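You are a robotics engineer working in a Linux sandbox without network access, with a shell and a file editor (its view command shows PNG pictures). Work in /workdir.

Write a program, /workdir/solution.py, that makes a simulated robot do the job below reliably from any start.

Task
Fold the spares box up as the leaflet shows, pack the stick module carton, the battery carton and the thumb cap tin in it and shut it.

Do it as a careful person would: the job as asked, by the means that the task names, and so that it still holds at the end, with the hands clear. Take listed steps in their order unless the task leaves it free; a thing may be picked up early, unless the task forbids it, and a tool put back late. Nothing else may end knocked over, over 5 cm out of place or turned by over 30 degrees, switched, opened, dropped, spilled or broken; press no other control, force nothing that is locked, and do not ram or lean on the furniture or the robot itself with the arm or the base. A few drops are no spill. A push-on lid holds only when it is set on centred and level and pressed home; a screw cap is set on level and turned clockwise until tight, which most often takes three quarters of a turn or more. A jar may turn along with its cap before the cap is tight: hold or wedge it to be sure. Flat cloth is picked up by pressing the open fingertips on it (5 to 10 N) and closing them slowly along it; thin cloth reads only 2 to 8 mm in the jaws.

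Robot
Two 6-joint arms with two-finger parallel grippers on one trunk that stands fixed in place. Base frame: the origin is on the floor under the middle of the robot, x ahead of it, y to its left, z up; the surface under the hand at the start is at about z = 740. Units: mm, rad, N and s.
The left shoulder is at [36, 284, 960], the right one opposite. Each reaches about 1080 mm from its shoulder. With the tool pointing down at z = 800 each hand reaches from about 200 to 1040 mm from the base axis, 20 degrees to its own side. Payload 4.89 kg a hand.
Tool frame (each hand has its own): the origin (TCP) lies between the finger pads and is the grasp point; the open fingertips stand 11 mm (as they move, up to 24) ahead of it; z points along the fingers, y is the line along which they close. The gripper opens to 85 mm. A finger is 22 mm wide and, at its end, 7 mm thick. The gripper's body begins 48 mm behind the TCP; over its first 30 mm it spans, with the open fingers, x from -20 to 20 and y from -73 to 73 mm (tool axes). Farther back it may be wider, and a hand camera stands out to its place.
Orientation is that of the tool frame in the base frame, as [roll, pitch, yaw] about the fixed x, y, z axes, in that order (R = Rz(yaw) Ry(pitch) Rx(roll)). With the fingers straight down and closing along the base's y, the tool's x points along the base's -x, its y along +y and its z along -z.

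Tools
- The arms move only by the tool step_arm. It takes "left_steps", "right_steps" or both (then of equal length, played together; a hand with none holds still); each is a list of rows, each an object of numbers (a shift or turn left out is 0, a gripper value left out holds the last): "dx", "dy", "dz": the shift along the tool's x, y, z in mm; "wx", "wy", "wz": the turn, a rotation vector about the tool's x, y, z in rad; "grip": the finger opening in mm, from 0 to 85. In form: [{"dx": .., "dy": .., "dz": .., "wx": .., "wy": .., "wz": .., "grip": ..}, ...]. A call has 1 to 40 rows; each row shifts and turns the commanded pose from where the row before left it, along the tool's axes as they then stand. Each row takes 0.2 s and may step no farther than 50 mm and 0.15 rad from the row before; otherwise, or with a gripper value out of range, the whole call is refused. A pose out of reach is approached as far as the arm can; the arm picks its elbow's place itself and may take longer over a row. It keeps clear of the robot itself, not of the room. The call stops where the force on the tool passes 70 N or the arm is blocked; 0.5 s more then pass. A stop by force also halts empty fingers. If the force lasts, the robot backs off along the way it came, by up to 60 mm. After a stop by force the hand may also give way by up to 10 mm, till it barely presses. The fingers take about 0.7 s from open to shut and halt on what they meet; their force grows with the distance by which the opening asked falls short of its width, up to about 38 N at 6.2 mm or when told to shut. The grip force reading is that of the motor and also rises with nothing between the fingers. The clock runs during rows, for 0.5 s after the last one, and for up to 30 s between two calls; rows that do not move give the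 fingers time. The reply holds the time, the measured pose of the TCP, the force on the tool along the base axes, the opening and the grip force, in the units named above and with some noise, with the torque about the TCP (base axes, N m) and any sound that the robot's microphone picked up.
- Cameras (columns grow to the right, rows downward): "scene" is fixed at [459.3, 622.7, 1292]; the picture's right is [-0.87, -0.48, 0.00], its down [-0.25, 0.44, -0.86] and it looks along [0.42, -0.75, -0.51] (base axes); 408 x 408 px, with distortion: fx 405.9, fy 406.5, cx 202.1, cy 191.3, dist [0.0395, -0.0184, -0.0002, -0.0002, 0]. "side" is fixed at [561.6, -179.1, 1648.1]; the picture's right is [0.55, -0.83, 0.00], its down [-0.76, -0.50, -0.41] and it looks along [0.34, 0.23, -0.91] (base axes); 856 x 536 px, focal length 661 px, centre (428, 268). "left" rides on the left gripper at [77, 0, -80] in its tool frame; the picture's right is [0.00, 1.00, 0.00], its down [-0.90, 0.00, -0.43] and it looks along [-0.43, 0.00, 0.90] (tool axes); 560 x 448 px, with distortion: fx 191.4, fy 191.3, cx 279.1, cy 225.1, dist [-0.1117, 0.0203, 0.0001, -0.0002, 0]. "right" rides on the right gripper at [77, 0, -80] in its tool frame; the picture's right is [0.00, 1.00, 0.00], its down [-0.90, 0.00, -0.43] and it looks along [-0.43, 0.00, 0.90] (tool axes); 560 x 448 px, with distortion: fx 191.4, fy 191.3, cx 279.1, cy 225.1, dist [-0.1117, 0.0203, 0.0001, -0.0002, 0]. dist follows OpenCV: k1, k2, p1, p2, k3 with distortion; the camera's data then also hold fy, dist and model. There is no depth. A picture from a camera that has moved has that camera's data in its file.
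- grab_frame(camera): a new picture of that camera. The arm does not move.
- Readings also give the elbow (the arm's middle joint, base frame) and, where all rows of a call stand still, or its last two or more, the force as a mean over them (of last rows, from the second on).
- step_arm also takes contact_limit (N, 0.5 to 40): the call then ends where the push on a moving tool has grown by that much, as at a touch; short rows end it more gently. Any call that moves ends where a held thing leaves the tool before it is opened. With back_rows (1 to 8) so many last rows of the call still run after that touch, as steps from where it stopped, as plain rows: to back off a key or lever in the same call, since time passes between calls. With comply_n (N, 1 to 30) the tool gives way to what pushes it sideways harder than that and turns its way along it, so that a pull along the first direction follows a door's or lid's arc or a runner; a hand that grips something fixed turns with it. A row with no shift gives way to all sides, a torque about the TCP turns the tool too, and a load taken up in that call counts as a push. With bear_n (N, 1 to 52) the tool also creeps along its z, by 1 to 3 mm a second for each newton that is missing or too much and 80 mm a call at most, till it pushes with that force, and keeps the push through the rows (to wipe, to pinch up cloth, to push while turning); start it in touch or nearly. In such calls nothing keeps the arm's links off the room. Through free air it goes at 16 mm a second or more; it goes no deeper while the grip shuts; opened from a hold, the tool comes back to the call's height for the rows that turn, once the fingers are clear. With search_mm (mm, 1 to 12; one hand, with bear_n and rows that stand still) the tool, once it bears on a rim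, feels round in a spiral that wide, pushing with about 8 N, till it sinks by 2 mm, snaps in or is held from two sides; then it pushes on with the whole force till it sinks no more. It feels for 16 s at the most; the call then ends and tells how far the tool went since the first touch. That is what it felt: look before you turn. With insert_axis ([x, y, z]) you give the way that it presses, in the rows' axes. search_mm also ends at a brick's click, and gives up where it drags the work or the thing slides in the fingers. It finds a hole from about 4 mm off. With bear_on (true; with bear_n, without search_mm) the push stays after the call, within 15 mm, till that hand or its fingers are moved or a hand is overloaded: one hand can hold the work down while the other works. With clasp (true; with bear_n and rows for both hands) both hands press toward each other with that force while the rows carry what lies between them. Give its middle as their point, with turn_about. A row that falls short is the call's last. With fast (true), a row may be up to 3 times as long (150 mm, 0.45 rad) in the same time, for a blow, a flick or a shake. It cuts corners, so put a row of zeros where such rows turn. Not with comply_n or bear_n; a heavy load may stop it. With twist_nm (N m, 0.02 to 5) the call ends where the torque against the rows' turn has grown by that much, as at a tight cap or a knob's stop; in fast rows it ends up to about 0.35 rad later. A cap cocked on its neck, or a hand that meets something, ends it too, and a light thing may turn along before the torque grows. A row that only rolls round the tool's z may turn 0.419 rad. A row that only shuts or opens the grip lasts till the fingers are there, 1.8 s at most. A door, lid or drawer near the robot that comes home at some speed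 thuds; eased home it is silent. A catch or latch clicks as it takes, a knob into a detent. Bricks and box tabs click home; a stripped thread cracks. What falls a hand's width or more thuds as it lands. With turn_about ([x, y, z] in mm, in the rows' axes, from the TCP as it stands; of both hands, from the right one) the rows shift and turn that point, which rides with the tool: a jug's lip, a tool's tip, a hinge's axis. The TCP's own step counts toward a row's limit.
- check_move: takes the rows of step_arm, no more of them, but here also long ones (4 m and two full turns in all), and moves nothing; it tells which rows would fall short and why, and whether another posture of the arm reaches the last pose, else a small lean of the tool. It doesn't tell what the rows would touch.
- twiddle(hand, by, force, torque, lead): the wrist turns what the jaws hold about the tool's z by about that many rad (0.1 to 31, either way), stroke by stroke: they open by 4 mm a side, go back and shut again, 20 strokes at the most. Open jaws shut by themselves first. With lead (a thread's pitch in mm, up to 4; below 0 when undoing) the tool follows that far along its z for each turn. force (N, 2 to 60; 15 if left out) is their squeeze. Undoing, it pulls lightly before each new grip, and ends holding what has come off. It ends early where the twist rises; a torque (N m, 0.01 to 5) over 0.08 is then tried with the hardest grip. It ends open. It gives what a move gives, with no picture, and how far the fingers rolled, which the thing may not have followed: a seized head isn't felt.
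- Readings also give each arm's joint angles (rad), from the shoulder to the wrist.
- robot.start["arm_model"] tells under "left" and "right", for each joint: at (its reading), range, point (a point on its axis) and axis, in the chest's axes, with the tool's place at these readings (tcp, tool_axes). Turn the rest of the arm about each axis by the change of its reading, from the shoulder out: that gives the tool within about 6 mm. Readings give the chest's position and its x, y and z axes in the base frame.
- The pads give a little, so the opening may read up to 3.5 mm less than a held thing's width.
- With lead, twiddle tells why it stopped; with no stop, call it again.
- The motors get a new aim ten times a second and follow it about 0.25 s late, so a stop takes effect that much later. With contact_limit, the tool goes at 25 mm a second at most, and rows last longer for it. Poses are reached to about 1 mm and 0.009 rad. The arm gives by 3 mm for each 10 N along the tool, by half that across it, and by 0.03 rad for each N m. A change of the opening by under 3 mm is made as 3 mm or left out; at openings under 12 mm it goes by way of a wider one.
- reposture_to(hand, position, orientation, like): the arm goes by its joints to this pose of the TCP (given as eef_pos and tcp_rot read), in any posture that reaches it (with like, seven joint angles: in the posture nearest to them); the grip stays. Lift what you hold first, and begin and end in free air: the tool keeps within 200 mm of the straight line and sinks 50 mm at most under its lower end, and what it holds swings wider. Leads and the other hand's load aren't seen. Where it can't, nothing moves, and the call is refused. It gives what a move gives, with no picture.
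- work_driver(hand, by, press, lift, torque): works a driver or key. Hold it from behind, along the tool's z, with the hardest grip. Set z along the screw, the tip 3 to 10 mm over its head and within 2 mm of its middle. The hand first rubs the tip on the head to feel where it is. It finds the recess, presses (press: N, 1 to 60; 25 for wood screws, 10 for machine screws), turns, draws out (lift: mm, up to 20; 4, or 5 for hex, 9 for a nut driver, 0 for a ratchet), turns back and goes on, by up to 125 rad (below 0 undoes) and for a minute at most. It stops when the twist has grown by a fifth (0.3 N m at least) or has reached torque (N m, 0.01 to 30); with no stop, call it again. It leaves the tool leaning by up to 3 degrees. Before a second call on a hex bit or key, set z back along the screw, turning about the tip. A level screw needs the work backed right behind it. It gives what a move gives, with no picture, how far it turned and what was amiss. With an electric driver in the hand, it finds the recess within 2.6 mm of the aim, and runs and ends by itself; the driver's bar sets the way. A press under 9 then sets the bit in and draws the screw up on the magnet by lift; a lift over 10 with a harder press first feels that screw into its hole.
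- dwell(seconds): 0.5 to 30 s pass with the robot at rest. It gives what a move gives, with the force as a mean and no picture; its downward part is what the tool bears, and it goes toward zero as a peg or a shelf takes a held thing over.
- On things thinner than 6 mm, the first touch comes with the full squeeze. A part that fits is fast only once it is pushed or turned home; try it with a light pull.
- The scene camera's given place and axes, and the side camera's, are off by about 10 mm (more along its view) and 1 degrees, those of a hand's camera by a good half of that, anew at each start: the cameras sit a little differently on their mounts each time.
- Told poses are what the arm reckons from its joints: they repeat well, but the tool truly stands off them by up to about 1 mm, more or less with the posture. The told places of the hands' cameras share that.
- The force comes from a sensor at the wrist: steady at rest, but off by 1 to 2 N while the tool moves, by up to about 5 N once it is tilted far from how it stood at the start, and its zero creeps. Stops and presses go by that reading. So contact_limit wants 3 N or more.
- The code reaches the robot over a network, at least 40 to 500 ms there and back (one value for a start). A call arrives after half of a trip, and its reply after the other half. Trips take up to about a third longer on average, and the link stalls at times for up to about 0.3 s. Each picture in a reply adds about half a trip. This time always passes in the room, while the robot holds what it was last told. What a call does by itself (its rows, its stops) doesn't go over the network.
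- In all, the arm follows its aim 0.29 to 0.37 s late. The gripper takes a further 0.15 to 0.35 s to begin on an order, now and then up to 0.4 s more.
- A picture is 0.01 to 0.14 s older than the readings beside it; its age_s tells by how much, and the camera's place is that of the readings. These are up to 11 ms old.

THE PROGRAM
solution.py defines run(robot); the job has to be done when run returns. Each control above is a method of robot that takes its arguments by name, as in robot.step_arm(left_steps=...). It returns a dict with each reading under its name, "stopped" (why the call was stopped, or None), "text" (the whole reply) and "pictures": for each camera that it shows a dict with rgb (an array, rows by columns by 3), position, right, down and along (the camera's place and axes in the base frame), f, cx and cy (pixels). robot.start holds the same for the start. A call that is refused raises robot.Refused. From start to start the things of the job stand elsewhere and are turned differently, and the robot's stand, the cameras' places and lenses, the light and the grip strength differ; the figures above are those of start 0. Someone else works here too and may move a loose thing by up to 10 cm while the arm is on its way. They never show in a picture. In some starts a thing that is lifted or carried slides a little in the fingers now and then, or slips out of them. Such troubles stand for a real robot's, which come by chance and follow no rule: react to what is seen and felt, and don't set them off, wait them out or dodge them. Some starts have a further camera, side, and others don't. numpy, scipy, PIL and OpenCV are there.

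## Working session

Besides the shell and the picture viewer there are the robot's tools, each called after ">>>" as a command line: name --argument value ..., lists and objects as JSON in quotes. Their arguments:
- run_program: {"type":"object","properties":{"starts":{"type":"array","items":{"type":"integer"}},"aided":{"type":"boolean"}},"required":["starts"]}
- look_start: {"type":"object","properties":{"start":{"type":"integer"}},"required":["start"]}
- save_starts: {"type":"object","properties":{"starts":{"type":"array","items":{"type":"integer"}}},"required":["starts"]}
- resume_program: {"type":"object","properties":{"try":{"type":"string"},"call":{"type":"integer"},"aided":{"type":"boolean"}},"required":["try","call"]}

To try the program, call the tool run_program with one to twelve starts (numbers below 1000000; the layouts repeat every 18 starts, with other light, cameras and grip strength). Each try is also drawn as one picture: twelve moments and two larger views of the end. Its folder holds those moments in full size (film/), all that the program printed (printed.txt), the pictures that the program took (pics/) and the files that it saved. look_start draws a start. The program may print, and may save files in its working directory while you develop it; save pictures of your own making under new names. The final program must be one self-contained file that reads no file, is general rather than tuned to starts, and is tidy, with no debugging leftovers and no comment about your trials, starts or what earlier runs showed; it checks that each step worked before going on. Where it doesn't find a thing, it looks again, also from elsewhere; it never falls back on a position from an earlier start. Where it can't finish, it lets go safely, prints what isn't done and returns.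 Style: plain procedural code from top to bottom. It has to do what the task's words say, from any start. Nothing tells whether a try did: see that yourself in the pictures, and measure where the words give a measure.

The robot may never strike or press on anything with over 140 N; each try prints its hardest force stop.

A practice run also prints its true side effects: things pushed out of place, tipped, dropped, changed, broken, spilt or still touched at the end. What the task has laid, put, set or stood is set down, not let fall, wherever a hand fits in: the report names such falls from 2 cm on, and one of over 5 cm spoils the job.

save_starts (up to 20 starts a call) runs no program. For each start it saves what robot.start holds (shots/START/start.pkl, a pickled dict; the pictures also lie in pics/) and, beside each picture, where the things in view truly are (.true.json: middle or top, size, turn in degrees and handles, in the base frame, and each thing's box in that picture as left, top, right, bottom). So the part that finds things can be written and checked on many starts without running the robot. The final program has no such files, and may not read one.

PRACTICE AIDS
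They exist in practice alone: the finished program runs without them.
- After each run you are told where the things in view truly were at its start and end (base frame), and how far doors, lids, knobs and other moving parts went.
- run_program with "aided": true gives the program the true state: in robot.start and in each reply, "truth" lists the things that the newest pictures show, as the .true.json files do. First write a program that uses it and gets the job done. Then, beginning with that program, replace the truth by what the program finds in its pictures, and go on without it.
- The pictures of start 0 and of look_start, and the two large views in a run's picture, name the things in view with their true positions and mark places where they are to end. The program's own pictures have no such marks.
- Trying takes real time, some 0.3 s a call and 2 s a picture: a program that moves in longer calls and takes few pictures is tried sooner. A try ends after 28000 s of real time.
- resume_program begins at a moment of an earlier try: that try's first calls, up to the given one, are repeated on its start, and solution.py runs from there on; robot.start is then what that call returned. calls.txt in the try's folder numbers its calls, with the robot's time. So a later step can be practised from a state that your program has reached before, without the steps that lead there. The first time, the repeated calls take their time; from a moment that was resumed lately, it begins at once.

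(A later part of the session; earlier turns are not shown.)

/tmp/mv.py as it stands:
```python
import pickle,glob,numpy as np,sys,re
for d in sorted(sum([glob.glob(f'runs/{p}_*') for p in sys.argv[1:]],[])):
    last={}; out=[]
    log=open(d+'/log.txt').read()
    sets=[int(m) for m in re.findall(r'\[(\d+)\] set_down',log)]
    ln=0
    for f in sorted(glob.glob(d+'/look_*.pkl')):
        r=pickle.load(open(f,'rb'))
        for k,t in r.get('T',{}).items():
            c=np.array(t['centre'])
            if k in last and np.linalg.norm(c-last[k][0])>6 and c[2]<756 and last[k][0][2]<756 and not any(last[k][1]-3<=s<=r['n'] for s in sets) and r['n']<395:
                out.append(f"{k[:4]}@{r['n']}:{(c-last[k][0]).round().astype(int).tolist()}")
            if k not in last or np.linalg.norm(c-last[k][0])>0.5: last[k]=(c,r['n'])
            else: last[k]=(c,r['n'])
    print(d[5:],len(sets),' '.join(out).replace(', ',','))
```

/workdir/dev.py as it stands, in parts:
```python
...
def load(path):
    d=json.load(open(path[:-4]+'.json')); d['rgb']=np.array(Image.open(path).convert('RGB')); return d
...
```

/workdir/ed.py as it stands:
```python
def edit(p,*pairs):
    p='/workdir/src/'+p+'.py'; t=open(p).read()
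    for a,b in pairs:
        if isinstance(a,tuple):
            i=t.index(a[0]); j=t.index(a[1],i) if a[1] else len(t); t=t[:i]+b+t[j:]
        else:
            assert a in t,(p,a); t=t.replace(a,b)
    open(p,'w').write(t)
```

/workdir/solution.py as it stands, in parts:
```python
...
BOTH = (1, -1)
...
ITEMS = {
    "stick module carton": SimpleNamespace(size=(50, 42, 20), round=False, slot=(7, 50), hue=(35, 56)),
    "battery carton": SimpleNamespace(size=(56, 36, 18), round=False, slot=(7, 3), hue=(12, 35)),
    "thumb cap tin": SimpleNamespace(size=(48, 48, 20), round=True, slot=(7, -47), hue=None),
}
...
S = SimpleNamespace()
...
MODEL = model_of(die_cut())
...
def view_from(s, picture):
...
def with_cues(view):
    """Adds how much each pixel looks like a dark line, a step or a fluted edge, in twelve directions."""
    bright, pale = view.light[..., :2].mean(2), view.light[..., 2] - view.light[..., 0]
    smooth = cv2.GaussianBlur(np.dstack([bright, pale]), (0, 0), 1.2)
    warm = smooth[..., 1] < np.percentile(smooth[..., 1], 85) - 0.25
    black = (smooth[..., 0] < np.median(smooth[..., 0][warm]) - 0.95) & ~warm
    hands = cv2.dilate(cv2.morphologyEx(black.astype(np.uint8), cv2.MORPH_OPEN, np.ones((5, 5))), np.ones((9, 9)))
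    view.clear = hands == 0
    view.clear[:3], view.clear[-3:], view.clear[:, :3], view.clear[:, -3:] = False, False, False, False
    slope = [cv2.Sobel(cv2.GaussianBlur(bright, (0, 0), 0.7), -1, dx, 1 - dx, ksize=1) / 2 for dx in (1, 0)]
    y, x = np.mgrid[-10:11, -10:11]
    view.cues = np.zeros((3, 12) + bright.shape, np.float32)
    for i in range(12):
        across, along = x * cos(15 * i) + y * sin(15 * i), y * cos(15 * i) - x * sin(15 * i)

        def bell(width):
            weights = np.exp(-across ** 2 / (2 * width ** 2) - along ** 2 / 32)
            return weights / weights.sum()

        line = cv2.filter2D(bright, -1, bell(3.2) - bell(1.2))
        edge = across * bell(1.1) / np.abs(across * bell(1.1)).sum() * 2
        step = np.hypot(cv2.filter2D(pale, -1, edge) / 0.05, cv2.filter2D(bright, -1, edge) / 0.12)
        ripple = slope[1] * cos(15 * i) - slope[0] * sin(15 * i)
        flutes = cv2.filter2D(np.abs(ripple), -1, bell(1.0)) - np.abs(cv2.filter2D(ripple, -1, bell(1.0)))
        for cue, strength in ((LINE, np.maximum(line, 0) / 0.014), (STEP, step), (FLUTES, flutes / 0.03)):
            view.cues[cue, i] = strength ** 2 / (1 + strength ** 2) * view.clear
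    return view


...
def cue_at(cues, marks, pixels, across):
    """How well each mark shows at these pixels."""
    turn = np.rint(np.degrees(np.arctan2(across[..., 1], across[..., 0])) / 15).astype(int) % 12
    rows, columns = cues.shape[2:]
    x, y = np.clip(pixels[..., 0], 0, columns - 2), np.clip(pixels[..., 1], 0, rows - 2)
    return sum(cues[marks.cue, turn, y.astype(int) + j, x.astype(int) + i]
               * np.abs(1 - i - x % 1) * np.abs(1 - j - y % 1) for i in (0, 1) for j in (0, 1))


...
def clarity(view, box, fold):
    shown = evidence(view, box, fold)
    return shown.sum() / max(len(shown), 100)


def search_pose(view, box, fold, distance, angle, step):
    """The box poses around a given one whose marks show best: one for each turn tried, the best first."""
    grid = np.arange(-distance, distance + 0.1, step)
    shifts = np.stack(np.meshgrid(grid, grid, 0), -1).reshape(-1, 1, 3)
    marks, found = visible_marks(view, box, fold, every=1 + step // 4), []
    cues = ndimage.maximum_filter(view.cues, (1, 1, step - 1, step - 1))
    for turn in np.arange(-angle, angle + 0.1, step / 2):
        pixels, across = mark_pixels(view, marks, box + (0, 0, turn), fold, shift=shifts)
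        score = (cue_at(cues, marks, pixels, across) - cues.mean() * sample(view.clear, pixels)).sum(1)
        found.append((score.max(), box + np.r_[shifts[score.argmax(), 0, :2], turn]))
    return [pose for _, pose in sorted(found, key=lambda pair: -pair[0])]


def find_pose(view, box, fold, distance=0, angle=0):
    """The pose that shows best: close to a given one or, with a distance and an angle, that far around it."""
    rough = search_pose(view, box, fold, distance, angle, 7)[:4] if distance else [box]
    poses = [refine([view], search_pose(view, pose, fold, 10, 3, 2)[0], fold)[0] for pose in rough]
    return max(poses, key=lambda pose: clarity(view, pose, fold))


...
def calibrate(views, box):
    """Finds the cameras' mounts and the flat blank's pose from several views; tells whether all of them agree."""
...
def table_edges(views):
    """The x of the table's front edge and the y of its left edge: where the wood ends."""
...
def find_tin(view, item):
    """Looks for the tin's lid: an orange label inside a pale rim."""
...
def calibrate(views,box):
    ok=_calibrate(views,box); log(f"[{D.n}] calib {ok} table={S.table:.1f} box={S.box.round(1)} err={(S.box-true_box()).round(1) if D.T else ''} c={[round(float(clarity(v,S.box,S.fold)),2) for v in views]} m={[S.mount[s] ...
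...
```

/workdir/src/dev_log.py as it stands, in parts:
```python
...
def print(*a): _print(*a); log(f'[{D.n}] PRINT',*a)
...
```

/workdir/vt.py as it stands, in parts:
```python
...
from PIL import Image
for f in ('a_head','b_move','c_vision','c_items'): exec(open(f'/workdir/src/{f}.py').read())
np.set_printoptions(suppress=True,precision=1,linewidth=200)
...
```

>>> run_program --starts '[204,205,206,207,208,209,210,211,212,213,214,215]' --aided true

```text
start 204: the program ran to its end; ended at 1176 s after 447 calls; force stops 0; side effects: none; picture: runs/068_start204/film.png
truly, at the start (base frame, mm): spares box middle [767.0, 40.0, 741.0], turned -94.0 degrees; stick module carton middle [768.0, 233.0, 750.0], turned -97.0 degrees; spares box inside top [769.0, 40.0, 743.0], turned -94.0 degrees; battery carton middle [1019.0, 203.0, 749.0], turned -86.0 degrees; thumb cap tin middle [939.0, -161.0, 750.0], turned -85.0 degrees; spares box right front ear middle [675.0, -62.0, 741.0], turned to -0.0 degrees (shut 90.0, open 0.0); spares box right side middle [760.0, -68.0, 741.0], turned to 0.0 degrees (shut 90.0, open 0.0); spares box inner wall middle [635.0, 49.0, 741.0], turned to 0.0 degrees (shut 90.0, open 0.0); spares box wall top middle [659.0, 47.0, 741.0], turned to -0.0 degrees (shut 90.0, open 0.0); spares box front wall middle [684.0, 46.0, 741.0], turned to -0.0 degrees (shut 90.0, open 0.0); spares box left front ear middle [690.0, 154.0, 741.0], turned to -0.0 degrees (shut 90.0, open 0.0); spares box right back ear middle [842.0, -74.0, 741.0], turned to 0.0 degrees (shut 90.0, open 0.0); spares box left side middle [775.0, 148.0, 741.0], turned to 0.0 degrees (shut 90.0, open 0.0); spares box back wall middle [850.0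, 34.0, 741.0], turned to -0.0 degrees (shut 90.0, open 0.0)
truly, at the end (base frame, mm): spares box middle [713.0, 11.0, 741.0], turned 0.0 degrees; stick module carton middle [664.0, 19.0, 753.0], turned -90.0 degrees; spares box inside top [713.0, 13.0, 743.0], turned 0.0 degrees; battery carton middle [712.0, 20.0, 752.0], turned -90.0 degrees; thumb cap tin middle [760.0, 19.0, 753.0], turned 5.0 degrees; spares box wall top middle [713.0, -47.0, 784.0], turned to 92.9 degrees (shut 90.0, open 0.0); spares box front wall middle [713.0, -51.0, 763.0], turned to 89.3 degrees (shut 90.0, open 0.0); spares box inner wall middle [713.0, -43.0, 763.0], turned to 86.2 degrees (shut 90.0, open 0.0); spares box lid flap middle [713.0, -39.0, 766.0], turned to 86.0 degrees (shut 90.0, open 0.0); spares box right front ear middle [773.0, -47.0, 763.0], turned to 89.5 degrees (shut 90.0, open 0.0); spares box left front ear middle [654.0, -47.0, 763.0], turned to 89.5 degrees (shut 90.0, open 0.0); spares box back wall middle [713.0, 74.0, 763.0], turned to 87.1 degrees (shut 90.0, open 0.0); spares box right back ear middle [775.0, 70.0, 763.0], turned to 89.3 degrees (shut 90.0, open 0.0); spares box left back ear middle [651.0, 70.0, 763.0], turned to 89.3 degrees (shut 90.0, open 0.0); spares box lid middle [713.0, 18.0, 784.0], turned to 93.4 degrees (shut 90.0, open 0.0); spares box right lid wing middle [795.0, 16.0, 768.0], turned to 91.7 degrees (shut 90.0, open 0.0)
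truly, parts that move: spares box right front ear turns from 90 (shut) to 0 (open) degrees: -0 at the start, -27.9 to 154 on the way, 89.5 at the end; spares box right side turns from 90 (shut) to 0 (open) degrees: 0 at the start, -0.1 to 146.5 on the way, 89.6 at the end; spares box inner wall turns from 90 (shut) to 0 (open) degrees: 0 at the start, 0 to 113 on the way, 86.2 at the end; spares box wall top turns from 90 (shut) to 0 (open) degrees: -0 at the start, -0 to 95.1 on the way, 92.9 at the end; spares box front wall turns from 90 (shut) to 0 (open) degrees: -0 at the start, -1.8 to 90.8 on the way, 89.3 at the end; spares box left front ear turns from 90 (shut) to 0 (open) degrees: -0 at the start, -27.9 to 154.4 on the way, 89.5 at the end; spares box right back ear turns from 90 (shut) to 0 (open) degrees: 0 at the start, -27.9 to 150.5 on the way, 89.3 at the end; spares box left side turns from 90 (shut) to 0 (open) degrees: 0 at the start, 0 to 146.5 on the way, 89.5 at the end
The box is folded, packed and shut.

start 205: the simulator could not run this start; take another

start 206: the program ran to its end; ended at 1088 s after 445 calls; force stops 0; side effects: none; picture: runs/068_start206/film.png
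truly, at the start (base frame, mm): spares box middle [785.0, 26.0, 741.0], turned -104.0 degrees; stick module carton middle [785.0, 231.0, 750.0], turned -65.0 degrees; spares box inside top [787.0, 25.0, 743.0], turned -104.0 degrees; battery carton middle [941.0, 164.0, 749.0], turned -102.0 degrees; thumb cap tin middle [905.0, -186.0, 750.0], turned -83.0 degrees; blue lead middle [808.0, 414.0, 742.0]; spares box left front ear middle [729.0, 151.0, 741.0], turned to -0.0 degrees (shut 90.0, open 0.0); spares box left side middle [812.0, 131.0, 741.0], turned to 0.0 degrees (shut 90.0, open 0.0); spares box right front ear middle [676.0, -58.0, 741.0], turned to -0.0 degrees (shut 90.0, open 0.0); blue video plug middle [917.0, 369.0, 746.0], turned -90.0 degrees; spares box inner wall middle [657.0, 58.0, 741.0], turned to 0.0 degrees (shut 90.0, open 0.0); spares box wall top middle [681.0, 52.0, 741.0], turned to -0.0 degrees (shut 90.0, open 0.0); spares box front wall middle [705.0, 46.0, 741.0], turned to -0.0 degrees (shut 90.0, open 0.0); blue video plug middle [917.0, 461.0, 746.0], turned -90.0 degrees; spares box right side middle [759.0, -79.0, 741.0], turned to 0.0 degrees (shut 90.0, open 0.0); red barrel plug middle [917.0, 522.0, 746.0], turned -90.0 degrees
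truly, at the end (base frame, mm): spares box middle [712.0, 13.0, 741.0], turned 0.0 degrees; stick module carton middle [663.0, 19.0, 753.0], turned -89.0 degrees; spares box inside top [712.0, 15.0, 743.0], turned 0.0 degrees; battery carton middle [709.0, 20.0, 752.0], turned -90.0 degrees; thumb cap tin middle [758.0, 21.0, 753.0], turned 7.0 degrees; spares box wall top middle [712.0, -46.0, 784.0], turned to 92.8 degrees (shut 90.0, open 0.0); spares box front wall middle [712.0, -49.0, 763.0], turned to 89.3 degrees (shut 90.0, open 0.0); spares box inner wall middle [712.0, -42.0, 763.0], turned to 86.3 degrees (shut 90.0, open 0.0); spares box lid flap middle [712.0, -37.0, 767.0], turned to 86.1 degrees (shut 90.0, open 0.0); spares box left front ear middle [653.0, -46.0, 763.0], turned to 89.5 degrees (shut 90.0, open 0.0); spares box right front ear middle [772.0, -45.0, 763.0], turned to 89.5 degrees (shut 90.0, open 0.0); spares box back wall middle [712.0, 76.0, 763.0], turned to 87.1 degrees (shut 90.0, open 0.0); spares box left back ear middle [649.0, 71.0, 763.0], turned to 89.3 degrees (shut 90.0, open 0.0); spares box right back ear middle [774.0, 72.0, 763.0], turned to 89.3 degrees (shut 90.0, open 0.0); spares box lid middle [712.0, 20.0, 784.0], turned to 93.3 degrees (shut 90.0, open 0.0); spares box left lid wing middle [631.0, 17.0, 768.0], turned to 92.9 degrees (shut 90.0, open 0.0)
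truly, parts that move: spares box left front ear turns from 90 (shut) to 0 (open) degrees: -0 at the start, -27.9 to 154.1 on the way, 89.5 at the end; spares box left side turns from 90 (shut) to 0 (open) degrees: 0 at the start, 0 to 146.6 on the way, 89.5 at the end; spares box right front ear turns from 90 (shut) to 0 (open) degrees: -0 at the start, -27.5 to 154.1 on the way, 89.5 at the end; spares box inner wall turns from 90 (shut) to 0 (open) degrees: 0 at the start, 0 to 111.1 on the way, 86.3 at the end; spares box wall top turns from 90 (shut) to 0 (open) degrees: -0 at the start, -0 to 94 on the way, 92.8 at the end; spares box front wall turns from 90 (shut) to 0 (open) degrees: -0 at the start, -1.8 to 90.7 on the way, 89.3 at the end; spares box right side turns from 90 (shut) to 0 (open) degrees: 0 at the start, 0 to 146 on the way, 89.5 at the end; spares box right back ear turns from 90 (shut) to 0 (open) degrees: 0 at the start, -27.5 to 150.9 on the way, 89.3 at the end
The box is folded, packed and shut.

start 207: the program ran to its end; ended at 1095 s after 434 calls; force stops 0; side effects: none; picture: runs/068_start207/film.png
truly, at the start (base frame, mm): spares box middle [760.0, -23.0, 741.0], turned -85.0 degrees; stick module carton middle [811.0, 168.0, 750.0], turned -59.0 degrees; spares box inside top [761.0, -23.0, 743.0], turned -85.0 degrees; battery carton middle [1000.0, 187.0, 749.0], turned -115.0 degrees; thumb cap tin middle [866.0, -190.0, 750.0], turned -93.0 degrees; spares box right front ear middle [683.0, -137.0, 741.0], turned to -0.0 degrees (shut 90.0, open 0.0); spares box right side middle [768.0, -131.0, 741.0], turned to 0.0 degrees (shut 90.0, open 0.0); spares box inner wall middle [627.0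, -33.0, 741.0], turned to 0.0 degrees (shut 90.0, open 0.0); spares box wall top middle [652.0, -31.0, 741.0], turned to -0.0 degrees (shut 90.0, open 0.0); spares box front wall middle [677.0, -29.0, 741.0], turned to -0.0 degrees (shut 90.0, open 0.0); spares box right back ear middle [850.0, -124.0, 741.0], turned to 0.0 degrees (shut 90.0, open 0.0); spares box left front ear middle [666.0, 78.0, 741.0], turned to -0.0 degrees (shut 90.0, open 0.0); blue lead middle [808.0, 414.0, 742.0]; polishing cloth middle [883.0, -466.0, 762.0], its own corners [[820.0, -409.0, 746.0], [797.0, -496.0, 743.0], [939.0, -435.0, 745.0], [926.0, -403.0, 748.0]], 26% lying open; spares box left side middle [751.0, 85.0, 741.0], turned to 0.0 degrees (shut 90.0, open 0.0); spares box back wall middle [843.0, -16.0, 741.0], turned to -0.0 degrees (shut 90.0, open 0.0)
truly, at the end (base frame, mm): spares box middle [712.0, 9.0, 741.0], turned 0.0 degrees; stick module carton middle [664.0, 17.0, 753.0], turned -90.0 degrees; spares box inside top [712.0, 11.0, 743.0], turned 0.0 degrees; battery carton middle [710.0, 18.0, 752.0], turned -90.0 degrees; thumb cap tin middle [759.0, 18.0, 753.0], turned -3.0 degrees; spares box wall top middle [712.0, -49.0, 784.0], turned to 92.4 degrees (shut 90.0, open 0.0); spares box front wall middle [712.0, -53.0, 763.0], turned to 89.3 degrees (shut 90.0, open 0.0); spares box lid flap middle [712.0, -41.0, 769.0], turned to 86.9 degrees (shut 90.0, open 0.0); spares box inner wall middle [712.0, -46.0, 763.0], turned to 86.7 degrees (shut 90.0, open 0.0); spares box right front ear middle [772.0, -49.0, 763.0], turned to 89.5 degrees (shut 90.0, open 0.0); spares box left front ear middle [652.0, -49.0, 763.0], turned to 89.5 degrees (shut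 90.0, open 0.0); spares box back wall middle [713.0, 72.0, 763.0], turned to 87.0 degrees (shut 90.0, open 0.0); spares box left back ear middle [650.0, 68.0, 763.0], turned to 89.3 degrees (shut 90.0, open 0.0); spares box right back ear middle [775.0, 67.0, 763.0], turned to 89.3 degrees (shut 90.0, open 0.0); spares box lid middle [712.0, 16.0, 785.0], turned to 92.4 degrees (shut 90.0, open 0.0); spares box right lid wing middle [794.0, 13.0, 769.0], turned to 91.8 degrees (shut 90.0, open 0.0)
truly, parts that move: spares box right front ear turns from 90 (shut) to 0 (open) degrees: -0 at the start, -27.1 to 154.2 on the way, 89.5 at the end; spares box right side turns from 90 (shut) to 0 (open) degrees: 0 at the start, 0 to 145.8 on the way, 89.6 at the end; spares box inner wall turns from 90 (shut) to 0 (open) degrees: 0 at the start, 0 to 114.2 on the way, 86.7 at the end; spares box wall top turns from 90 (shut) to 0 (open) degrees: -0 at the start, -0 to 94.5 on the way, 92.4 at the end; spares box front wall turns from 90 (shut) to 0 (open) degrees: -0 at the start, -1.8 to 90.8 on the way, 89.3 at the end; spares box right back ear turns from 90 (shut) to 0 (open) degrees: 0 at the start, -27 to 151.4 on the way, 89.3 at the end; spares box left front ear turns from 90 (shut) to 0 (open) degrees: -0 at the start, -27.9 to 153.8 on the way, 89.5 at the end; spares box left side turns from 90 (shut) to 0 (open) degrees: 0 at the start, -0.1 to 146.6 on the way, 89.4 at the end
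The box is folded, packed and shut.

start 208: the simulator could not run this start; take another

start 209: the program ran to its end; ended at 1252 s after 485 calls; force stops 0; side effects: none; picture: runs/068_start209/film.png
truly, at the start (base frame, mm): spares box middle [782.0, -45.0, 741.0], turned -81.0 degrees; stick module carton middle [826.0, 170.0, 750.0], turned -69.0 degrees; spares box inside top [784.0, -45.0, 743.0], turned -81.0 degrees; battery carton middle [1000.0, 131.0, 749.0], turned -81.0 degrees; thumb cap tin middle [938.0, -192.0, 750.0], turned -94.0 degrees; spares box right front ear middle [714.0, -164.0, 741.0], turned to -0.0 degrees (shut 90.0, open 0.0); spares box right side middle [799.0, -152.0, 741.0], turned to 0.0 degrees (shut 90.0, open 0.0); spares box inner wall middle [651.0, -65.0, 741.0], turned to 0.0 degrees (shut 90.0, open 0.0); spares box wall top middle [675.0, -61.0, 741.0], turned to -0.0 degrees (shut 90.0, open 0.0); spares box front wall middle [700.0, -57.0, 741.0], turned to -0.0 degrees (shut 90.0, open 0.0); spares box right back ear middle [880.0, -139.0, 741.0], turned to 0.0 degrees (shut 90.0, open 0.0); polishing cloth middle [883.0, -466.0, 762.0], its own corners [[820.0, -409.0, 746.0], [797.0, -496.0, 743.0], [939.0, -435.0, 745.0], [926.0, -403.0, 748.0]], 26% lying open; spares box back wall middle [865.0, -32.0, 741.0], turned to -0.0 degrees (shut 90.0, open 0.0); spares box right lid wing middle [959.0, -117.0, 741.0], turned to 0.0 degrees (shut 90.0, open 0.0); spares box left front ear middle [682.0, 49.0, 741.0], turned to -0.0 degrees (shut 90.0, open 0.0); blue lead middle [808.0, 414.0, 742.0]
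truly, at the end (base frame, mm): spares box middle [711.0, 11.0, 741.0], turned 0.0 degrees; stick module carton middle [665.0, 19.0, 753.0], turned -90.0 degrees; spares box inside top [711.0, 13.0, 743.0], turned 0.0 degrees; battery carton middle [710.0, 20.0, 752.0], turned -90.0 degrees; thumb cap tin middle [758.0, 19.0, 753.0], turned -5.0 degrees; spares box wall top middle [711.0, -47.0, 784.0], turned to 92.8 degrees (shut 90.0, open 0.0); spares box front wall middle [711.0, -50.0, 763.0], turned to 89.3 degrees (shut 90.0, open 0.0); spares box lid flap middle [711.0, -39.0, 769.0], turned to 87.2 degrees (shut 90.0, open 0.0); spares box inner wall middle [711.0, -43.0, 763.0], turned to 86.3 degrees (shut 90.0, open 0.0); spares box right front ear middle [771.0, -47.0, 763.0], turned to 89.5 degrees (shut 90.0, open 0.0); spares box left front ear middle [652.0, -47.0, 763.0], turned to 89.5 degrees (shut 90.0, open 0.0); spares box back wall middle [711.0, 74.0, 763.0], turned to 86.9 degrees (shut 90.0, open 0.0); spares box left back ear middle [649.0, 70.0, 763.0], turned to 89.3 degrees (shut 90.0, open 0.0); spares box right back ear middle [773.0, 70.0, 763.0], turned to 89.3 degrees (shut 90.0, open 0.0); spares box lid middle [711.0, 19.0, 785.0], turned to 92.0 degrees (shut 90.0, open 0.0); spares box right lid wing middle [792.0, 16.0, 770.0], turned to 92.7 degrees (shut 90.0, open 0.0)
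truly, parts that move: spares box right front ear turns from 90 (shut) to 0 (open) degrees: -0 at the start, -26.6 to 154.5 on the way, 89.5 at the end; spares box right side turns from 90 (shut) to 0 (open) degrees: 0 at the start, 0 to 145.6 on the way, 89.6 at the end; spares box inner wall turns from 90 (shut) to 0 (open) degrees: 0 at the start, 0 to 115.1 on the way, 86.3 at the end; spares box wall top turns from 90 (shut) to 0 (open) degrees: -0 at the start, -0 to 95.1 on the way, 92.8 at the end; spares box front wall turns from 90 (shut) to 0 (open) degrees: -0 at the start, -1.8 to 90.8 on the way, 89.3 at the end; spares box right back ear turns from 90 (shut) to 0 (open) degrees: 0 at the start, -26.6 to 151.6 on the way, 89.3 at the end; spares box back wall turns from 90 (shut) to 0 (open) degrees: -0 at the start, -0.6 to 90.6 on the way, 86.9 at the end; spares box right lid wing turns from 90 (shut) to 0 (open) degrees: 0 at the start, 0 to 161 on the way, 92.7 at the end
The box is folded, packed and shut.

start 210: the program ran to its end; ended at 1090 s after 430 calls; force stops 0; side effects: none; picture: runs/068_start210/film.png
truly, at the start (base frame, mm): spares box middle [761.0, -21.0, 741.0], turned -69.0 degrees; stick module carton middle [781.0, 205.0, 750.0], turned -108.0 degrees; spares box inside top [762.0, -20.0, 743.0], turned -69.0 degrees; battery carton middle [962.0, 204.0, 749.0], turned -66.0 degrees; thumb cap tin middle [889.0, -180.0, 750.0], turned -58.0 degrees; spares box right front ear middle [719.0, -152.0, 741.0], turned to -0.0 degrees (shut 90.0, open 0.0); spares box inner wall middle [637.0, -68.0, 741.0], turned to 0.0 degrees (shut 90.0, open 0.0); spares box left front ear middle [642.0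, 50.0, 741.0], turned to -0.0 degrees (shut 90.0, open 0.0); spares box wall top middle [659.0, -59.0, 741.0], turned to -0.0 degrees (shut 90.0, open 0.0); spares box front wall middle [683.0, -51.0, 741.0], turned to -0.0 degrees (shut 90.0, open 0.0); spares box left side middle [722.0, 80.0, 741.0], turned to 0.0 degrees (shut 90.0, open 0.0); spares box right side middle [799.0, -122.0, 741.0], turned to 0.0 degrees (shut 90.0, open 0.0); spares box left back ear middle [799.0, 109.0, 741.0], turned to 0.0 degrees (shut 90.0, open 0.0); blue lead middle [808.0, 414.0, 742.0]
truly, at the end (base frame, mm): spares box middle [713.0, 14.0, 741.0], turned 0.0 degrees; stick module carton middle [662.0, 20.0, 753.0], turned -91.0 degrees; spares box inside top [713.0, 15.0, 743.0], turned 0.0 degrees; battery carton middle [711.0, 21.0, 752.0], turned -90.0 degrees; thumb cap tin middle [759.0, 19.0, 753.0], turned 33.0 degrees; spares box wall top middle [713.0, -45.0, 785.0], turned to 88.8 degrees (shut 90.0, open 0.0); spares box front wall middle [713.0, -48.0, 763.0], turned to 89.3 degrees (shut 90.0, open 0.0); spares box inner wall middle [713.0, -41.0, 763.0], turned to 90.2 degrees (shut 90.0, open 0.0); spares box lid flap middle [713.0, -37.0, 766.0], turned to 86.1 degrees (shut 90.0, open 0.0); spares box left front ear middle [653.0, -44.0, 763.0], turned to 89.5 degrees (shut 90.0, open 0.0); spares box right front ear middle [772.0, -45.0, 763.0], turned to 89.5 degrees (shut 90.0, open 0.0); spares box back wall middle [713.0, 76.0, 763.0], turned to 87.1 degrees (shut 90.0, open 0.0); spares box left back ear middle [651.0, 72.0, 763.0], turned to 89.3 degrees (shut 90.0, open 0.0); spares box right back ear middle [776.0, 72.0, 763.0], turned to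 89.3 degrees (shut 90.0, open 0.0); spares box lid middle [713.0, 21.0, 784.0], turned to 93.3 degrees (shut 90.0, open 0.0); spares box left lid wing middle [632.0, 19.0, 768.0], turned to 92.5 degrees (shut 90.0, open 0.0)
truly, parts that move: spares box right front ear turns from 90 (shut) to 0 (open) degrees: -0 at the start, -27.9 to 153.4 on the way, 89.5 at the end; spares box inner wall turns from 90 (shut) to 0 (open) degrees: 0 at the start, 0 to 112.3 on the way, 90.2 at the end; spares box left front ear turns from 90 (shut) to 0 (open) degrees: -0 at the start, -27.3 to 153.9 on the way, 89.5 at the end; spares box wall top turns from 90 (shut) to 0 (open) degrees: -0 at the start, -0 to 89.2 on the way, 88.8 at the end; spares box front wall turns from 90 (shut) to 0 (open) degrees: -0 at the start, -1.8 to 90.7 on the way, 89.3 at the end; spares box left side turns from 90 (shut) to 0 (open) degrees: 0 at the start, -0.1 to 145.9 on the way, 89.2 at the end; spares box right side turns from 90 (shut) to 0 (open) degrees: 0 at the start, 0 to 146.6 on the way, 89.7 at the end; spares box left back ear turns from 90 (shut) to 0 (open) degrees: 0 at the start, -27.2 to 151.2 on the way, 89.3 at the end
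The box is folded, packed and shut.

start 211: the program ran to its end; ended at 1076 s after 417 calls; force stops 0; side effects: none; picture: runs/068_start211/film.png
truly, at the start (base frame, mm): spares box middle [777.0, 62.0, 741.0], turned -118.0 degrees; stick module carton middle [864.0, 220.0, 750.0], turned -101.0 degrees; spares box inside top [778.0, 61.0, 743.0], turned -118.0 degrees; battery carton middle [950.0, 176.0, 749.0], turned -82.0 degrees; thumb cap tin middle [829.0, -181.0, 750.0], turned -114.0 degrees; polishing cloth middle [883.0, -466.0, 762.0], its own corners [[820.0, -409.0, 746.0], [797.0, -496.0, 743.0], [939.0, -435.0, 745.0], [926.0, -403.0, 748.0]], 26% lying open; spares box inner wall middle [660.0, 125.0, 741.0], turned to 0.0 degrees (shut 90.0, open 0.0); spares box right back ear middle [799.0, -72.0, 741.0], turned to 0.0 degrees (shut 90.0, open 0.0); spares box wall top middle [681.0, 113.0, 741.0], turned to -0.0 degrees (shut 90.0, open 0.0); spares box right lid wing middle [875.0, -101.0, 741.0], turned to 0.0 degrees (shut 90.0, open 0.0); spares box right side middle [726.0, -33.0, 741.0], turned to 0.0 degrees (shut 90.0, open 0.0); spares box front wall middle [703.0, 101.0, 741.0], turned to -0.0 degrees (shut 90.0, open 0.0); spares box left front ear middle [752.0, 198.0, 741.0], turned to -0.0 degrees (shut 90.0, open 0.0); spares box right front ear middle [651.0, 7.0, 741.0], turned to -0.0 degrees (shut 90.0, open 0.0); spares box back wall middle [850.0, 23.0, 741.0], turned to -0.0 degrees (shut 90.0, open 0.0); spares box lid middle [919.0, -14.0, 741.0], turned to -0.0 degrees (shut 90.0, open 0.0)
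truly, at the end (base frame, mm): spares box middle [714.0, 12.0, 741.0], turned 0.0 degrees; stick module carton middle [668.0, 20.0, 753.0], turned -90.0 degrees; spares box inside top [714.0, 14.0, 743.0], turned 0.0 degrees; battery carton middle [713.0, 20.0, 752.0], turned -90.0 degrees; thumb cap tin middle [760.0, 20.0, 753.0], turned -24.0 degrees; spares box wall top middle [714.0, -46.0, 784.0], turned to 92.9 degrees (shut 90.0, open 0.0); spares box front wall middle [714.0, -49.0, 763.0], turned to 89.3 degrees (shut 90.0, open 0.0); spares box inner wall middle [714.0, -42.0, 763.0], turned to 86.2 degrees (shut 90.0, open 0.0); spares box lid flap middle [714.0, -38.0, 766.0], turned to 85.8 degrees (shut 90.0, open 0.0); spares box right front ear middle [774.0, -46.0, 763.0], turned to 89.5 degrees (shut 90.0, open 0.0); spares box left front ear middle [655.0, -46.0, 763.0], turned to 89.5 degrees (shut 90.0, open 0.0); spares box back wall middle [714.0, 75.0, 763.0], turned to 87.1 degrees (shut 90.0, open 0.0); spares box left back ear middle [652.0, 71.0, 763.0], turned to 89.3 degrees (shut 90.0, open 0.0); spares box right back ear middle [776.0, 71.0, 763.0], turned to 89.3 degrees (shut 90.0, open 0.0); spares box lid middle [714.0, 19.0, 784.0], turned to 93.6 degrees (shut 90.0, open 0.0); spares box right lid wing middle [796.0, 17.0, 768.0], turned to 90.6 degrees (shut 90.0, open 0.0)
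truly, parts that move: spares box inner wall turns from 90 (shut) to 0 (open) degrees: 0 at the start, 0 to 111 on the way, 86.2 at the end; spares box right back ear turns from 90 (shut) to 0 (open) degrees: 0 at the start, -25.9 to 150.4 on the way, 89.3 at the end; spares box wall top turns from 90 (shut) to 0 (open) degrees: -0 at the start, -0 to 95.2 on the way, 92.9 at the end; spares box right lid wing turns from 90 (shut) to 0 (open) degrees: 0 at the start, 0 to 157.7 on the way, 90.6 at the end; spares box right side turns from 90 (shut) to 0 (open) degrees: 0 at the start, -0.1 to 145.4 on the way, 90.1 at the end; spares box front wall turns from 90 (shut) to 0 (open) degrees: -0 at the start, -1.8 to 91.4 on the way, 89.3 at the end; spares box left front ear turns from 90 (shut) to 0 (open) degrees: -0 at the start, -26.7 to 155.4 on the way, 89.5 at the end; spares box right front ear turns from 90 (shut) to 0 (open) degrees: -0 at the start, -25.9 to 154 on the way, 89.5 at the end
The box is folded, packed and shut.

start 212: the simulator could not run this start; take another

start 213: the program ran to its end; ended at 1102 s after 433 calls; force stops 0; side effects: none; picture: runs/068_start213/film.png
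truly, at the start (base frame, mm): spares box middle [757.0, 30.0, 741.0], turned -75.0 degrees; stick module carton middle [772.0, 221.0, 750.0], turned -65.0 degrees; spares box inside top [758.0, 30.0, 743.0], turned -75.0 degrees; battery carton middle [1007.0, 192.0, 749.0], turned -71.0 degrees; thumb cap tin middle [916.0, -128.0, 750.0], turned -71.0 degrees; spares box right front ear middle [703.0, -97.0, 741.0], turned to -0.0 degrees (shut 90.0, open 0.0); spares box inner wall middle [629.0, -5.0, 741.0], turned to -0.0 degrees (shut 90.0, open 0.0); spares box wall top middle [653.0, 1.0, 741.0], turned to -0.0 degrees (shut 90.0, open 0.0); spares box right side middle [786.0, -74.0, 741.0], turned to 0.0 degrees (shut 90.0, open 0.0); spares box left front ear middle [646.0, 111.0, 741.0], turned to -0.0 degrees (shut 90.0, open 0.0); spares box front wall middle [676.0, 8.0, 741.0], turned to -0.0 degrees (shut 90.0, open 0.0); spares box left side middle [728.0, 134.0, 741.0], turned to 0.0 degrees (shut 90.0, open 0.0); blue lead middle [808.0, 414.0, 742.0]; spares box right back ear middle [865.0, -52.0, 741.0], turned to 0.0 degrees (shut 90.0, open 0.0); polishing cloth middle [883.0, -466.0, 762.0], its own corners [[820.0, -409.0, 746.0], [797.0, -496.0, 743.0], [939.0, -435.0, 745.0], [926.0, -403.0, 748.0]], 26% lying open; spares box left back ear middle [808.0, 156.0, 741.0], turned to 0.0 degrees (shut 90.0, open 0.0)
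truly, at the end (base frame, mm): spares box middle [712.0, 14.0, 741.0], turned -1.0 degrees; stick module carton middle [661.0, 24.0, 753.0], turned -92.0 degrees; spares box inside top [712.0, 16.0, 743.0], turned -1.0 degrees; battery carton middle [709.0, 22.0, 752.0], turned -92.0 degrees; thumb cap tin middle [759.0, 21.0, 753.0], turned 19.0 degrees; spares box wall top middle [711.0, -44.0, 784.0], turned to 93.1 degrees (shut 90.0, open 0.0); spares box front wall middle [711.0, -47.0, 763.0], turned to 89.3 degrees (shut 90.0, open 0.0); spares box lid flap middle [711.0, -36.0, 768.0], turned to 86.6 degrees (shut 90.0, open 0.0); spares box inner wall middle [711.0, -40.0, 763.0], turned to 86.0 degrees (shut 90.0, open 0.0); spares box left front ear middle [651.0, -43.0, 763.0], turned to 89.5 degrees (shut 90.0, open 0.0); spares box right front ear middle [770.0, -45.0, 763.0], turned to 89.5 degrees (shut 90.0, open 0.0); spares box back wall middle [713.0, 77.0, 763.0], turned to 87.0 degrees (shut 90.0, open 0.0); spares box left back ear middle [651.0, 74.0, 763.0], turned to 89.3 degrees (shut 90.0, open 0.0); spares box lid middle [712.0, 22.0, 785.0], turned to 92.8 degrees (shut 90.0, open 0.0); spares box right back ear middle [775.0, 72.0, 763.0], turned to 89.3 degrees (shut 90.0, open 0.0); spares box left lid wing middle [631.0, 20.0, 769.0], turned to 93.3 degrees (shut 90.0, open 0.0)
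truly, parts that move: spares box right front ear turns from 90 (shut) to 0 (open) degrees: -0 at the start, -25.2 to 156.1 on the way, 89.5 at the end; spares box inner wall turns from 90 (shut) to 0 (open) degrees: -0 at the start, -0 to 112.4 on the way, 86 at the end; spares box wall top turns from 90 (shut) to 0 (open) degrees: -0 at the start, -0 to 94.9 on the way, 93.1 at the end; spares box right side turns from 90 (shut) to 0 (open) degrees: 0 at the start, 0 to 145.1 on the way, 89.5 at the end; spares box left front ear turns from 90 (shut) to 0 (open) degrees: -0 at the start, -27.5 to 156.2 on the way, 89.5 at the end; spares box front wall turns from 90 (shut) to 0 (open) degrees: -0 at the start, -1.8 to 90.8 on the way, 89.3 at the end; spares box left side turns from 90 (shut) to 0 (open) degrees: 0 at the start, 0 to 146 on the way, 89.5 at the end; spares box right back ear turns from 90 (shut) to 0 (open) degrees: 0 at the start, -25.2 to 153.1 on the way, 89.3 at the end
The box is folded, packed and shut.

start 214: the program ran to its end; ended at 1167 s after 436 calls; force stops 0; side effects: none; picture: runs/068_start214/film.png
truly, at the start (base frame, mm): spares box middle [734.0, 189.0, 741.0], turned -108.0 degrees; stick module carton middle [883.0, 330.0, 750.0], turned -106.0 degrees; spares box inside top [736.0, 189.0, 743.0], turned -108.0 degrees; battery carton middle [1022.0, 226.0, 749.0], turned -92.0 degrees; thumb cap tin middle [951.0, -4.0, 750.0], turned -83.0 degrees; spares box left front ear middle [686.0, 318.0, 741.0], turned to -0.0 degrees (shut 90.0, open 0.0); spares box inner wall middle [608.0, 230.0, 741.0], turned to -0.0 degrees (shut 90.0, open 0.0); spares box wall top middle [631.0, 222.0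, 741.0], turned to -0.0 degrees (shut 90.0, open 0.0); spares box front wall middle [655.0, 215.0, 741.0], turned to -0.0 degrees (shut 90.0, open 0.0); spares box left side middle [767.0, 292.0, 741.0], turned to 0.0 degrees (shut 90.0, open 0.0); spares box right front ear middle [620.0, 113.0, 741.0], turned to -0.0 degrees (shut 90.0, open 0.0); spares box right side middle [701.0, 86.0, 741.0], turned to 0.0 degrees (shut 90.0, open 0.0); blue lead middle [808.0, 514.0, 742.0]; spares box right back ear middle [779.0, 61.0, 741.0], turned to 0.0 degrees (shut 90.0, open 0.0); spares box left back ear middle [846.0, 266.0, 741.0], turned to 0.0 degrees (shut 90.0, open 0.0); spares box back wall middle [813.0, 163.0, 741.0], turned to -0.0 degrees (shut 90.0, open 0.0)
truly, at the end (base frame, mm): spares box middle [712.0, 110.0, 741.0], turned 0.0 degrees; stick module carton middle [661.0, 117.0, 753.0], turned -91.0 degrees; spares box inside top [712.0, 112.0, 743.0], turned 0.0 degrees; battery carton middle [710.0, 117.0, 752.0], turned -91.0 degrees; thumb cap tin middle [759.0, 116.0, 753.0], turned 8.0 degrees; spares box wall top middle [712.0, 51.0, 784.0], turned to 91.4 degrees (shut 90.0, open 0.0); spares box front wall middle [712.0, 48.0, 763.0], turned to 89.3 degrees (shut 90.0, open 0.0); spares box inner wall middle [712.0, 55.0, 763.0], turned to 87.6 degrees (shut 90.0, open 0.0); spares box lid flap middle [712.0, 60.0, 766.0], turned to 85.8 degrees (shut 90.0, open 0.0); spares box left front ear middle [652.0, 51.0, 763.0], turned to 89.5 degrees (shut 90.0, open 0.0); spares box right front ear middle [771.0, 51.0, 763.0], turned to 89.5 degrees (shut 90.0, open 0.0); spares box back wall middle [712.0, 173.0, 763.0], turned to 87.1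 degrees (shut 90.0, open 0.0); spares box left back ear middle [650.0, 168.0, 763.0], turned to 89.3 degrees (shut 90.0, open 0.0); spares box right back ear middle [774.0, 168.0, 763.0], turned to 89.3 degrees (shut 90.0, open 0.0); spares box lid middle [712.0, 117.0, 784.0], turned to 93.7 degrees (shut 90.0, open 0.0); spares box left lid wing middle [631.0, 114.0, 768.0], turned to 91.9 degrees (shut 90.0, open 0.0)
truly, parts that move: spares box left front ear turns from 90 (shut) to 0 (open) degrees: -0 at the start, -26.5 to 153.7 on the way, 89.5 at the end; spares box inner wall turns from 90 (shut) to 0 (open) degrees: -0 at the start, -0 to 112.7 on the way, 87.6 at the end; spares box wall top turns from 90 (shut) to 0 (open) degrees: -0 at the start, -0 to 92.8 on the way, 91.4 at the end; spares box front wall turns from 90 (shut) to 0 (open) degrees: -0 at the start, -1.8 to 90.8 on the way, 89.3 at the end; spares box left side turns from 90 (shut) to 0 (open) degrees: 0 at the start, 0 to 145.6 on the way, 89.4 at the end; spares box right front ear turns from 90 (shut) to 0 (open) degrees: -0 at the start, -27.9 to 154.2 on the way, 89.5 at the end; spares box right side turns from 90 (shut) to 0 (open) degrees: 0 at the start, -0.1 to 146.1 on the way, 89.6 at the end; spares box right back ear turns from 90 (shut) to 0 (open) degrees: 0 at the start, -27.9 to 153.7 on the way, 89.3 at the end
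The box is folded, packed and shut.

start 215: the simulator could not run this start; take another
```

```bash
cd /workdir; ./R 068 | cut -c1-170; python3 /tmp/mv.py 068 2>&1 | tail -12; for s in 205 208 212 215; do ls runs/068_start$s 2>/dev/null | wc -l; done; df -h /workdir | tail -1; free -g | head -2
```

```text
--- 068_start204
[447] PRINT The box is folded, packed and shut.
[443] == shut the lid True t=1163
--- 068_start205
--- 068_start206
[445] PRINT The box is folded, packed and shut.
[441] == shut the lid True t=1075
--- 068_start207
[434] PRINT The box is folded, packed and shut.
[430] == shut the lid True t=1083
--- 068_start208
--- 068_start209
[485] PRINT The box is folded, packed and shut.
[481] == shut the lid True t=1240
--- 068_start210
[430] PRINT The box is folded, packed and shut.
[426] == shut the lid True t=1077
--- 068_start211
[417] PRINT The box is folded, packed and shut.
[413] == shut the lid True t=1064
--- 068_start212
--- 068_start213
[433] PRINT The box is folded, packed and shut.
[429] == shut the lid True t=1088
--- 068_start214
[436] PRINT The box is folded, packed and shut.
[432] == shut the lid True t=1154
--- 068_start215
068_start204 5 
068_start205 0 
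068_start206 5 
068_start207 5 
068_start208 0 
068_start209 6 
068_start210 4 batt@52:[87,12,0]
068_start211 4 
068_start212 0 
068_start213 5 
068_start214 5 
068_start215 0 
9
10
9
12
/dev/vda        252G  5.3G   76G   7% /
               total        used        free      shared  buff/cache   available
Mem:               3           0           3           0           0           3
```

```bash
cd /workdir; for s in 205 208 212 215; do ls runs/068_start$s | tr '\n' ' '; tail -n 2 runs/068_start$s/log.txt | cut -c1-160; echo; done; grep -E "items|set_down|==" runs/068_start209/log.txt | cut -c1-110 | sed -n '1,60p' | grep -v "^$" | tail -42
```

```text
log.txt look_0002.pkl look_0003.pkl look_0006.pkl look_0008.pkl look_0010.pkl pics printed.txt solution.py 
log.txt look_0002.pkl look_0003.pkl look_0006.pkl look_0008.pkl look_0010.pkl look_0013.pkl pics printed.txt solution.py 
log.txt look_0002.pkl look_0003.pkl look_0006.pkl look_0008.pkl look_0010.pkl pics printed.txt solution.py 
log.txt look_0002.pkl look_0003.pkl look_0006.pkl look_0008.pkl look_0010.pkl look_0013.pkl look_0015.pkl look_0017.pkl pics printed.txt solution.py 
[23] == find the blank True t=110 edges 599,292
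[40] items1 batt=[363,109,-82] stic=[191,147,-68] thum=[305,-214,0]
[44] items1 stic=[192,148,-69]
[53] set_down[0]->True t=198 box=[635.2,23.0,-0.3]/0 Lbe=1 |l [200,190,88] F[-1,0,-1] w62.2 |r [164,-230,240] 
[55] items1 stic=[200,190,-68]
[61] items1 batt=[366,108,-81]
[70] set_down[0]->True t=230 box=[635.4,22.9,-0.2]/0 Lfe=1 Lbe=1 |l [78,206,79] F[-1,-1,0] w68.1 |r [164,-230,
[72] items1 batt=[111,211,-81]
[76] items-1 thum=[304,-216,0]
[85] set_down[0]->True t=261 box=[635.3,22.8,-0.2]/0 Lfe=1 Lbe=1 |l [77,230,110] F[-2,0,0] w75.8 |r [199,-190,
[87] items-1 thum=[200,-190,0]
[138] == fold up the sides True t=390
[145] items1 batt=[108,210,-81] stic=[197,189,-69] thum=[201,-190,0]
[196] == fold in the ears True t=546
[203] items1 batt=[110,210,-82] stic=[198,189,-69] thum=[202,-190,0]
[250] == lock the front wall True t=697
[266] items1 batt=[111,211,-82] stic=[198,189,-70] thum=[199,-190,-1]
[318] == fold the lid's wings True t=856
[325] items1 batt=[114,211,-82] stic=[202,188,-69] thum=[202,-190,-1]
[364] == raise the back wall True t=966
[368] items1 batt=[116,211,-82] stic=[204,187,-70] thum=-
[369] items-1 thum=[196,-191,-2]
[373] items1 stic=[206,188,-70]
[384] set_down[7,50]->True t=1012 box=[633.6,20.9,1.0]/0 Ls=90 Lfe=90 Rfe=90 Lbe=89 Rbe=88 fw=89 wt=93 iw=86 b
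[386] items1 stic=[6,46,0]
[390] items1 batt=[115,212,-82]
[397] items1 batt=-
[401] items1 batt=-
[402] items-1 batt=-
[406] items1 batt=[31,214,22]
[410] items1 batt=[30,212,23]
[416] items1 batt=[115,204,14]
[420] items1 batt=[115,204,15]
[431] set_down[7,3]->True t=1110 box=[633.6,20.8,1.0]/0 Ls=90 Rs=90 Lfe=90 Rfe=90 Lbe=89 Rbe=88 fw=89 wt=93 iw
[433] items1 batt=[7,1,0]
[437] items-1 thum=[197,-191,-1]
[448] set_down[7,-47]->True t=1150 box=[633.6,20.8,0.9]/0 Rs=90 Lfe=90 Rfe=90 Lbe=89 Rbe=88 fw=89 wt=93 iw=86 
[450] items-1 thum=[7,-47,-2]
[450] == pack the cartons and the tin True t=1151
[481] == shut the lid True t=1240
```

```bash
cd /workdir; sed -n '/^\[386\]/,/^\[433\]/p' runs/068_start209/log.txt | cut -c1-200; sed -n '388,432p' runs/068_start209/calls.txt | cut -c1-150; python3 - <<'EOF'
import pickle,glob
for n in (390,397,401,402,406,410,416,420):
    r=pickle.load(open(f'/workdir/runs/068_start209/look_{n:04d}.pkl','rb')); t=r['T']['battery carton']; print(n,{k:t[k] for k in ('centre','yaw','tilt')},r['tool'][1][0].round(),r['width'])
EOF
```

```text
[386] items1 stic=[6,46,0]
[390] items1 batt=[115,212,-82]
   [395] > stopped in row 18 (left hand): the held thing left the tool; the commanded pose is now the measured one
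[397] items1 batt=-
[401] items1 batt=-
[402] items-1 batt=-
[406] items1 batt=[31,214,22]
[410] items1 batt=[30,212,23]
[416] items1 batt=[115,204,14]
[420] items1 batt=[115,204,15]
[426] see1 ok=True c=0.44 0.5s box=[634.6,19.6,1.2] 
[431] set_down[7,3]->True t=1110 box=[633.6,20.8,1.0]/0 Ls=90 Rs=90 Lfe=90 Rfe=90 Lbe=89 Rbe=88 fw=89 wt=93 iw=86 bw=45 |l [7,4,90] F[0,0,0] w68.1 |r [41,-230,155] F[1,0,0] w0.0
[433] items1 batt=[7,1,0]
388 1016.0 s check_move
389 1022.1 s step_arm
390 1022.5 s grab_frame
391 1025.2 s step_arm
392 1027.4 s step_arm
393 1029.9 s step_arm
394 1031.8 s step_arm
395 1036.2 s step_arm
396 1039.6 s step_arm
397 1040.2 s grab_frame
398 1042.9 s step_arm
399 1044.4 s step_arm
400 1048.8 s step_arm
401 1049.2 s grab_frame
402 1050.1 s grab_frame
403 1052.1 s step_arm
404 1053.6 s step_arm
405 1056.7 s step_arm
406 1057.2 s grab_frame
407 1060.6 s step_arm
408 1061.1 s check_move
409 1065.6 s step_arm
410 1066.1 s grab_frame
411 1068.5 s step_arm
412 1070.7 s step_arm
413 1073.2 s step_arm
414 1075.4 s step_arm
415 1077.1 s step_arm
416 1077.5 s grab_frame
417 1079.4 s step_arm
418 1079.9 s check_move
419 1082.6 s step_arm
420 1083.0 s grab_frame
421 1085.5 s step_arm
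422 1087.7 s step_arm
423 1090.2 s step_arm
424 1092.1 s step_arm
425 1097.8 s step_arm
426 1098.3 s grab_frame
427 1101.0 s step_arm
428 1103.9 s step_arm
429 1106.1 s step_arm
430 1108.2 s step_arm
431 1110.1 s step_arm
432 1111.8 s step_arm
390 {'centre': [745.0, 234.0, 749.0], 'yaw': -81.0, 'tilt': 0} [744. 233. 854.] {1: 79.9, -1: 0.0}
397 {'centre': [660.0, 233.0, 749.0], 'yaw': -157.0, 'tilt': 0} [640.  23. 863.] {1: 68.1, -1: 0.0}
401 {'centre': [660.0, 233.0, 749.0], 'yaw': -157.0, 'tilt': 0} [794. 192. 981.] {1: 0.0, -1: 0.0}
402 {'centre': [660.0, 233.0, 749.0], 'yaw': -157.0, 'tilt': 0} [794. 192. 981.] {1: 0.0, -1: 0.0}
406 {'centre': [660.0, 233.0, 749.0], 'yaw': -157.0, 'tilt': 0} [676. 301. 897.] {1: 0.0, -1: 0.0}
410 {'centre': [660.0, 233.0, 749.0], 'yaw': -157.0, 'tilt': 0} [661. 234. 854.] {1: 79.9, -1: 0.0}
416 {'centre': [745.0, 226.0, 749.0], 'yaw': -165.0, 'tilt': 0} [660. 234. 842.] {1: 75.8, -1: 0.0}
420 {'centre': [745.0, 226.0, 749.0], 'yaw': -165.0, 'tilt': 0} [746. 226. 854.] {1: 79.9, -1: 0.0}
```

```bash
cd /workdir; cat > /tmp/mem.py <<'EOF'
import pickle,glob,resource,sys,time,numpy as np
exec(open('/workdir/solution.py').read())
print('base',resource.getrusage(0).ru_maxrss//1024)
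d='/workdir/runs/068_start209/'
recs=[pickle.load(open(f,'rb')) for f in sorted(glob.glob(d+'look_*.pkl'))[:8]]
S.table=740.;S.fold=dict.fromkeys(MODEL.keys[1:],0.0);S.mount={s:np.zeros(6) for s in BOTH}
t=time.time()
ov=[with_cues(view_from(r['s'],r['pic'])) for r in recs[:2]]
print('two views',resource.getrusage(0).ru_maxrss//1024)
poses=[(find_pose(v,np.array([770.,30,0]),S.fold,210,49),v) for v in ov]
print('search',resource.getrusage(0).ru_maxrss//1024)
S.box=max(poses,key=lambda p:clarity(p[1],p[0],S.fold))[0]
vs=[with_cues(view_from(r['s'],r['pic'])) for r in recs[2:]]
print(calibrate(vs,S.box),S.box,recs[-1]['box'],S.mount,time.time()-t)
print('calib',resource.getrusage(0).ru_maxrss//1024)
S.front,S.left=table_edges(ov); print(S.front,S.left,resource.getrusage(0).ru_maxrss//1024)
print(find_tin(ov[1],ITEMS['thumb cap tin']),resource.getrusage(0).ru_maxrss//1024)
EOF
./mk a_head b_move c_vision c_items d_fold e_pack f_run; python3 /tmp/mem.py
cat > /tmp/e1.py <<'EOF'
exec(open('/workdir/ed.py').read())
edit('c_vision',
('view.cues = np.zeros((3, 12) + bright.shape, np.float32)','view.cues = np.zeros((3, 12) + bright.shape, np.uint8)'),
('view.cues[cue, i] = strength ** 2 / (1 + strength ** 2) * view.clear','view.cues[cue, i] = np.rint(255 * strength ** 2 / (1 + strength ** 2)) * view.clear'),
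('''* np.abs(1 - i - x % 1) * np.abs(1 - j - y % 1) for i in (0, 1) for j in (0, 1))''','''* np.abs(1 - i - x % 1) * np.abs(1 - j - y % 1) for i in (0, 1) for j in (0, 1)) / 255'''),
('''    cues = ndimage.maximum_filter(view.cues, (1, 1, step - 1, step - 1))
''','''    cues = ndimage.maximum_filter(view.cues, (1, 1, step - 1, step - 1))
    by_chance = cues.mean() / 255
'''),
('- cues.mean() * sample','- by_chance * sample'))
EOF
python3 /tmp/e1.py; ./mk a_head b_move c_vision c_items d_fold e_pack f_run; python3 /tmp/mem.py
```

```text
base 96
two views 200
search 346
True [782.99810568 -44.77731651   9.12456158] [781.98023093 -44.60303047   8.71523696] {1: array([ 1.20322003, -0.90920796, -1.67944767,  0.20250527, -0.1118128 ,
       -0.2950489 ]), -1: array([ 1.97826424,  2.54022521,  0.37311622, -0.2520814 , -0.07540504,
       -0.76468841])} 27.249072551727295
calib 463
599 292 463
[ 938. -190.    0.] 505
base 97
two views 149
search 266
True [783.00234475 -44.78309276   9.12443573] [781.98023093 -44.60303047   8.71523696] {1: array([ 1.22058992, -0.90252161, -1.68679538,  0.20229921, -0.11377934,
       -0.29739702]), -1: array([ 1.98337706,  2.53980561,  0.37437156, -0.25311433, -0.07686323,
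       -0.76362176])} 24.74430537223816
calib 266
599 292 266
[ 938. -190.    0.] 302
```

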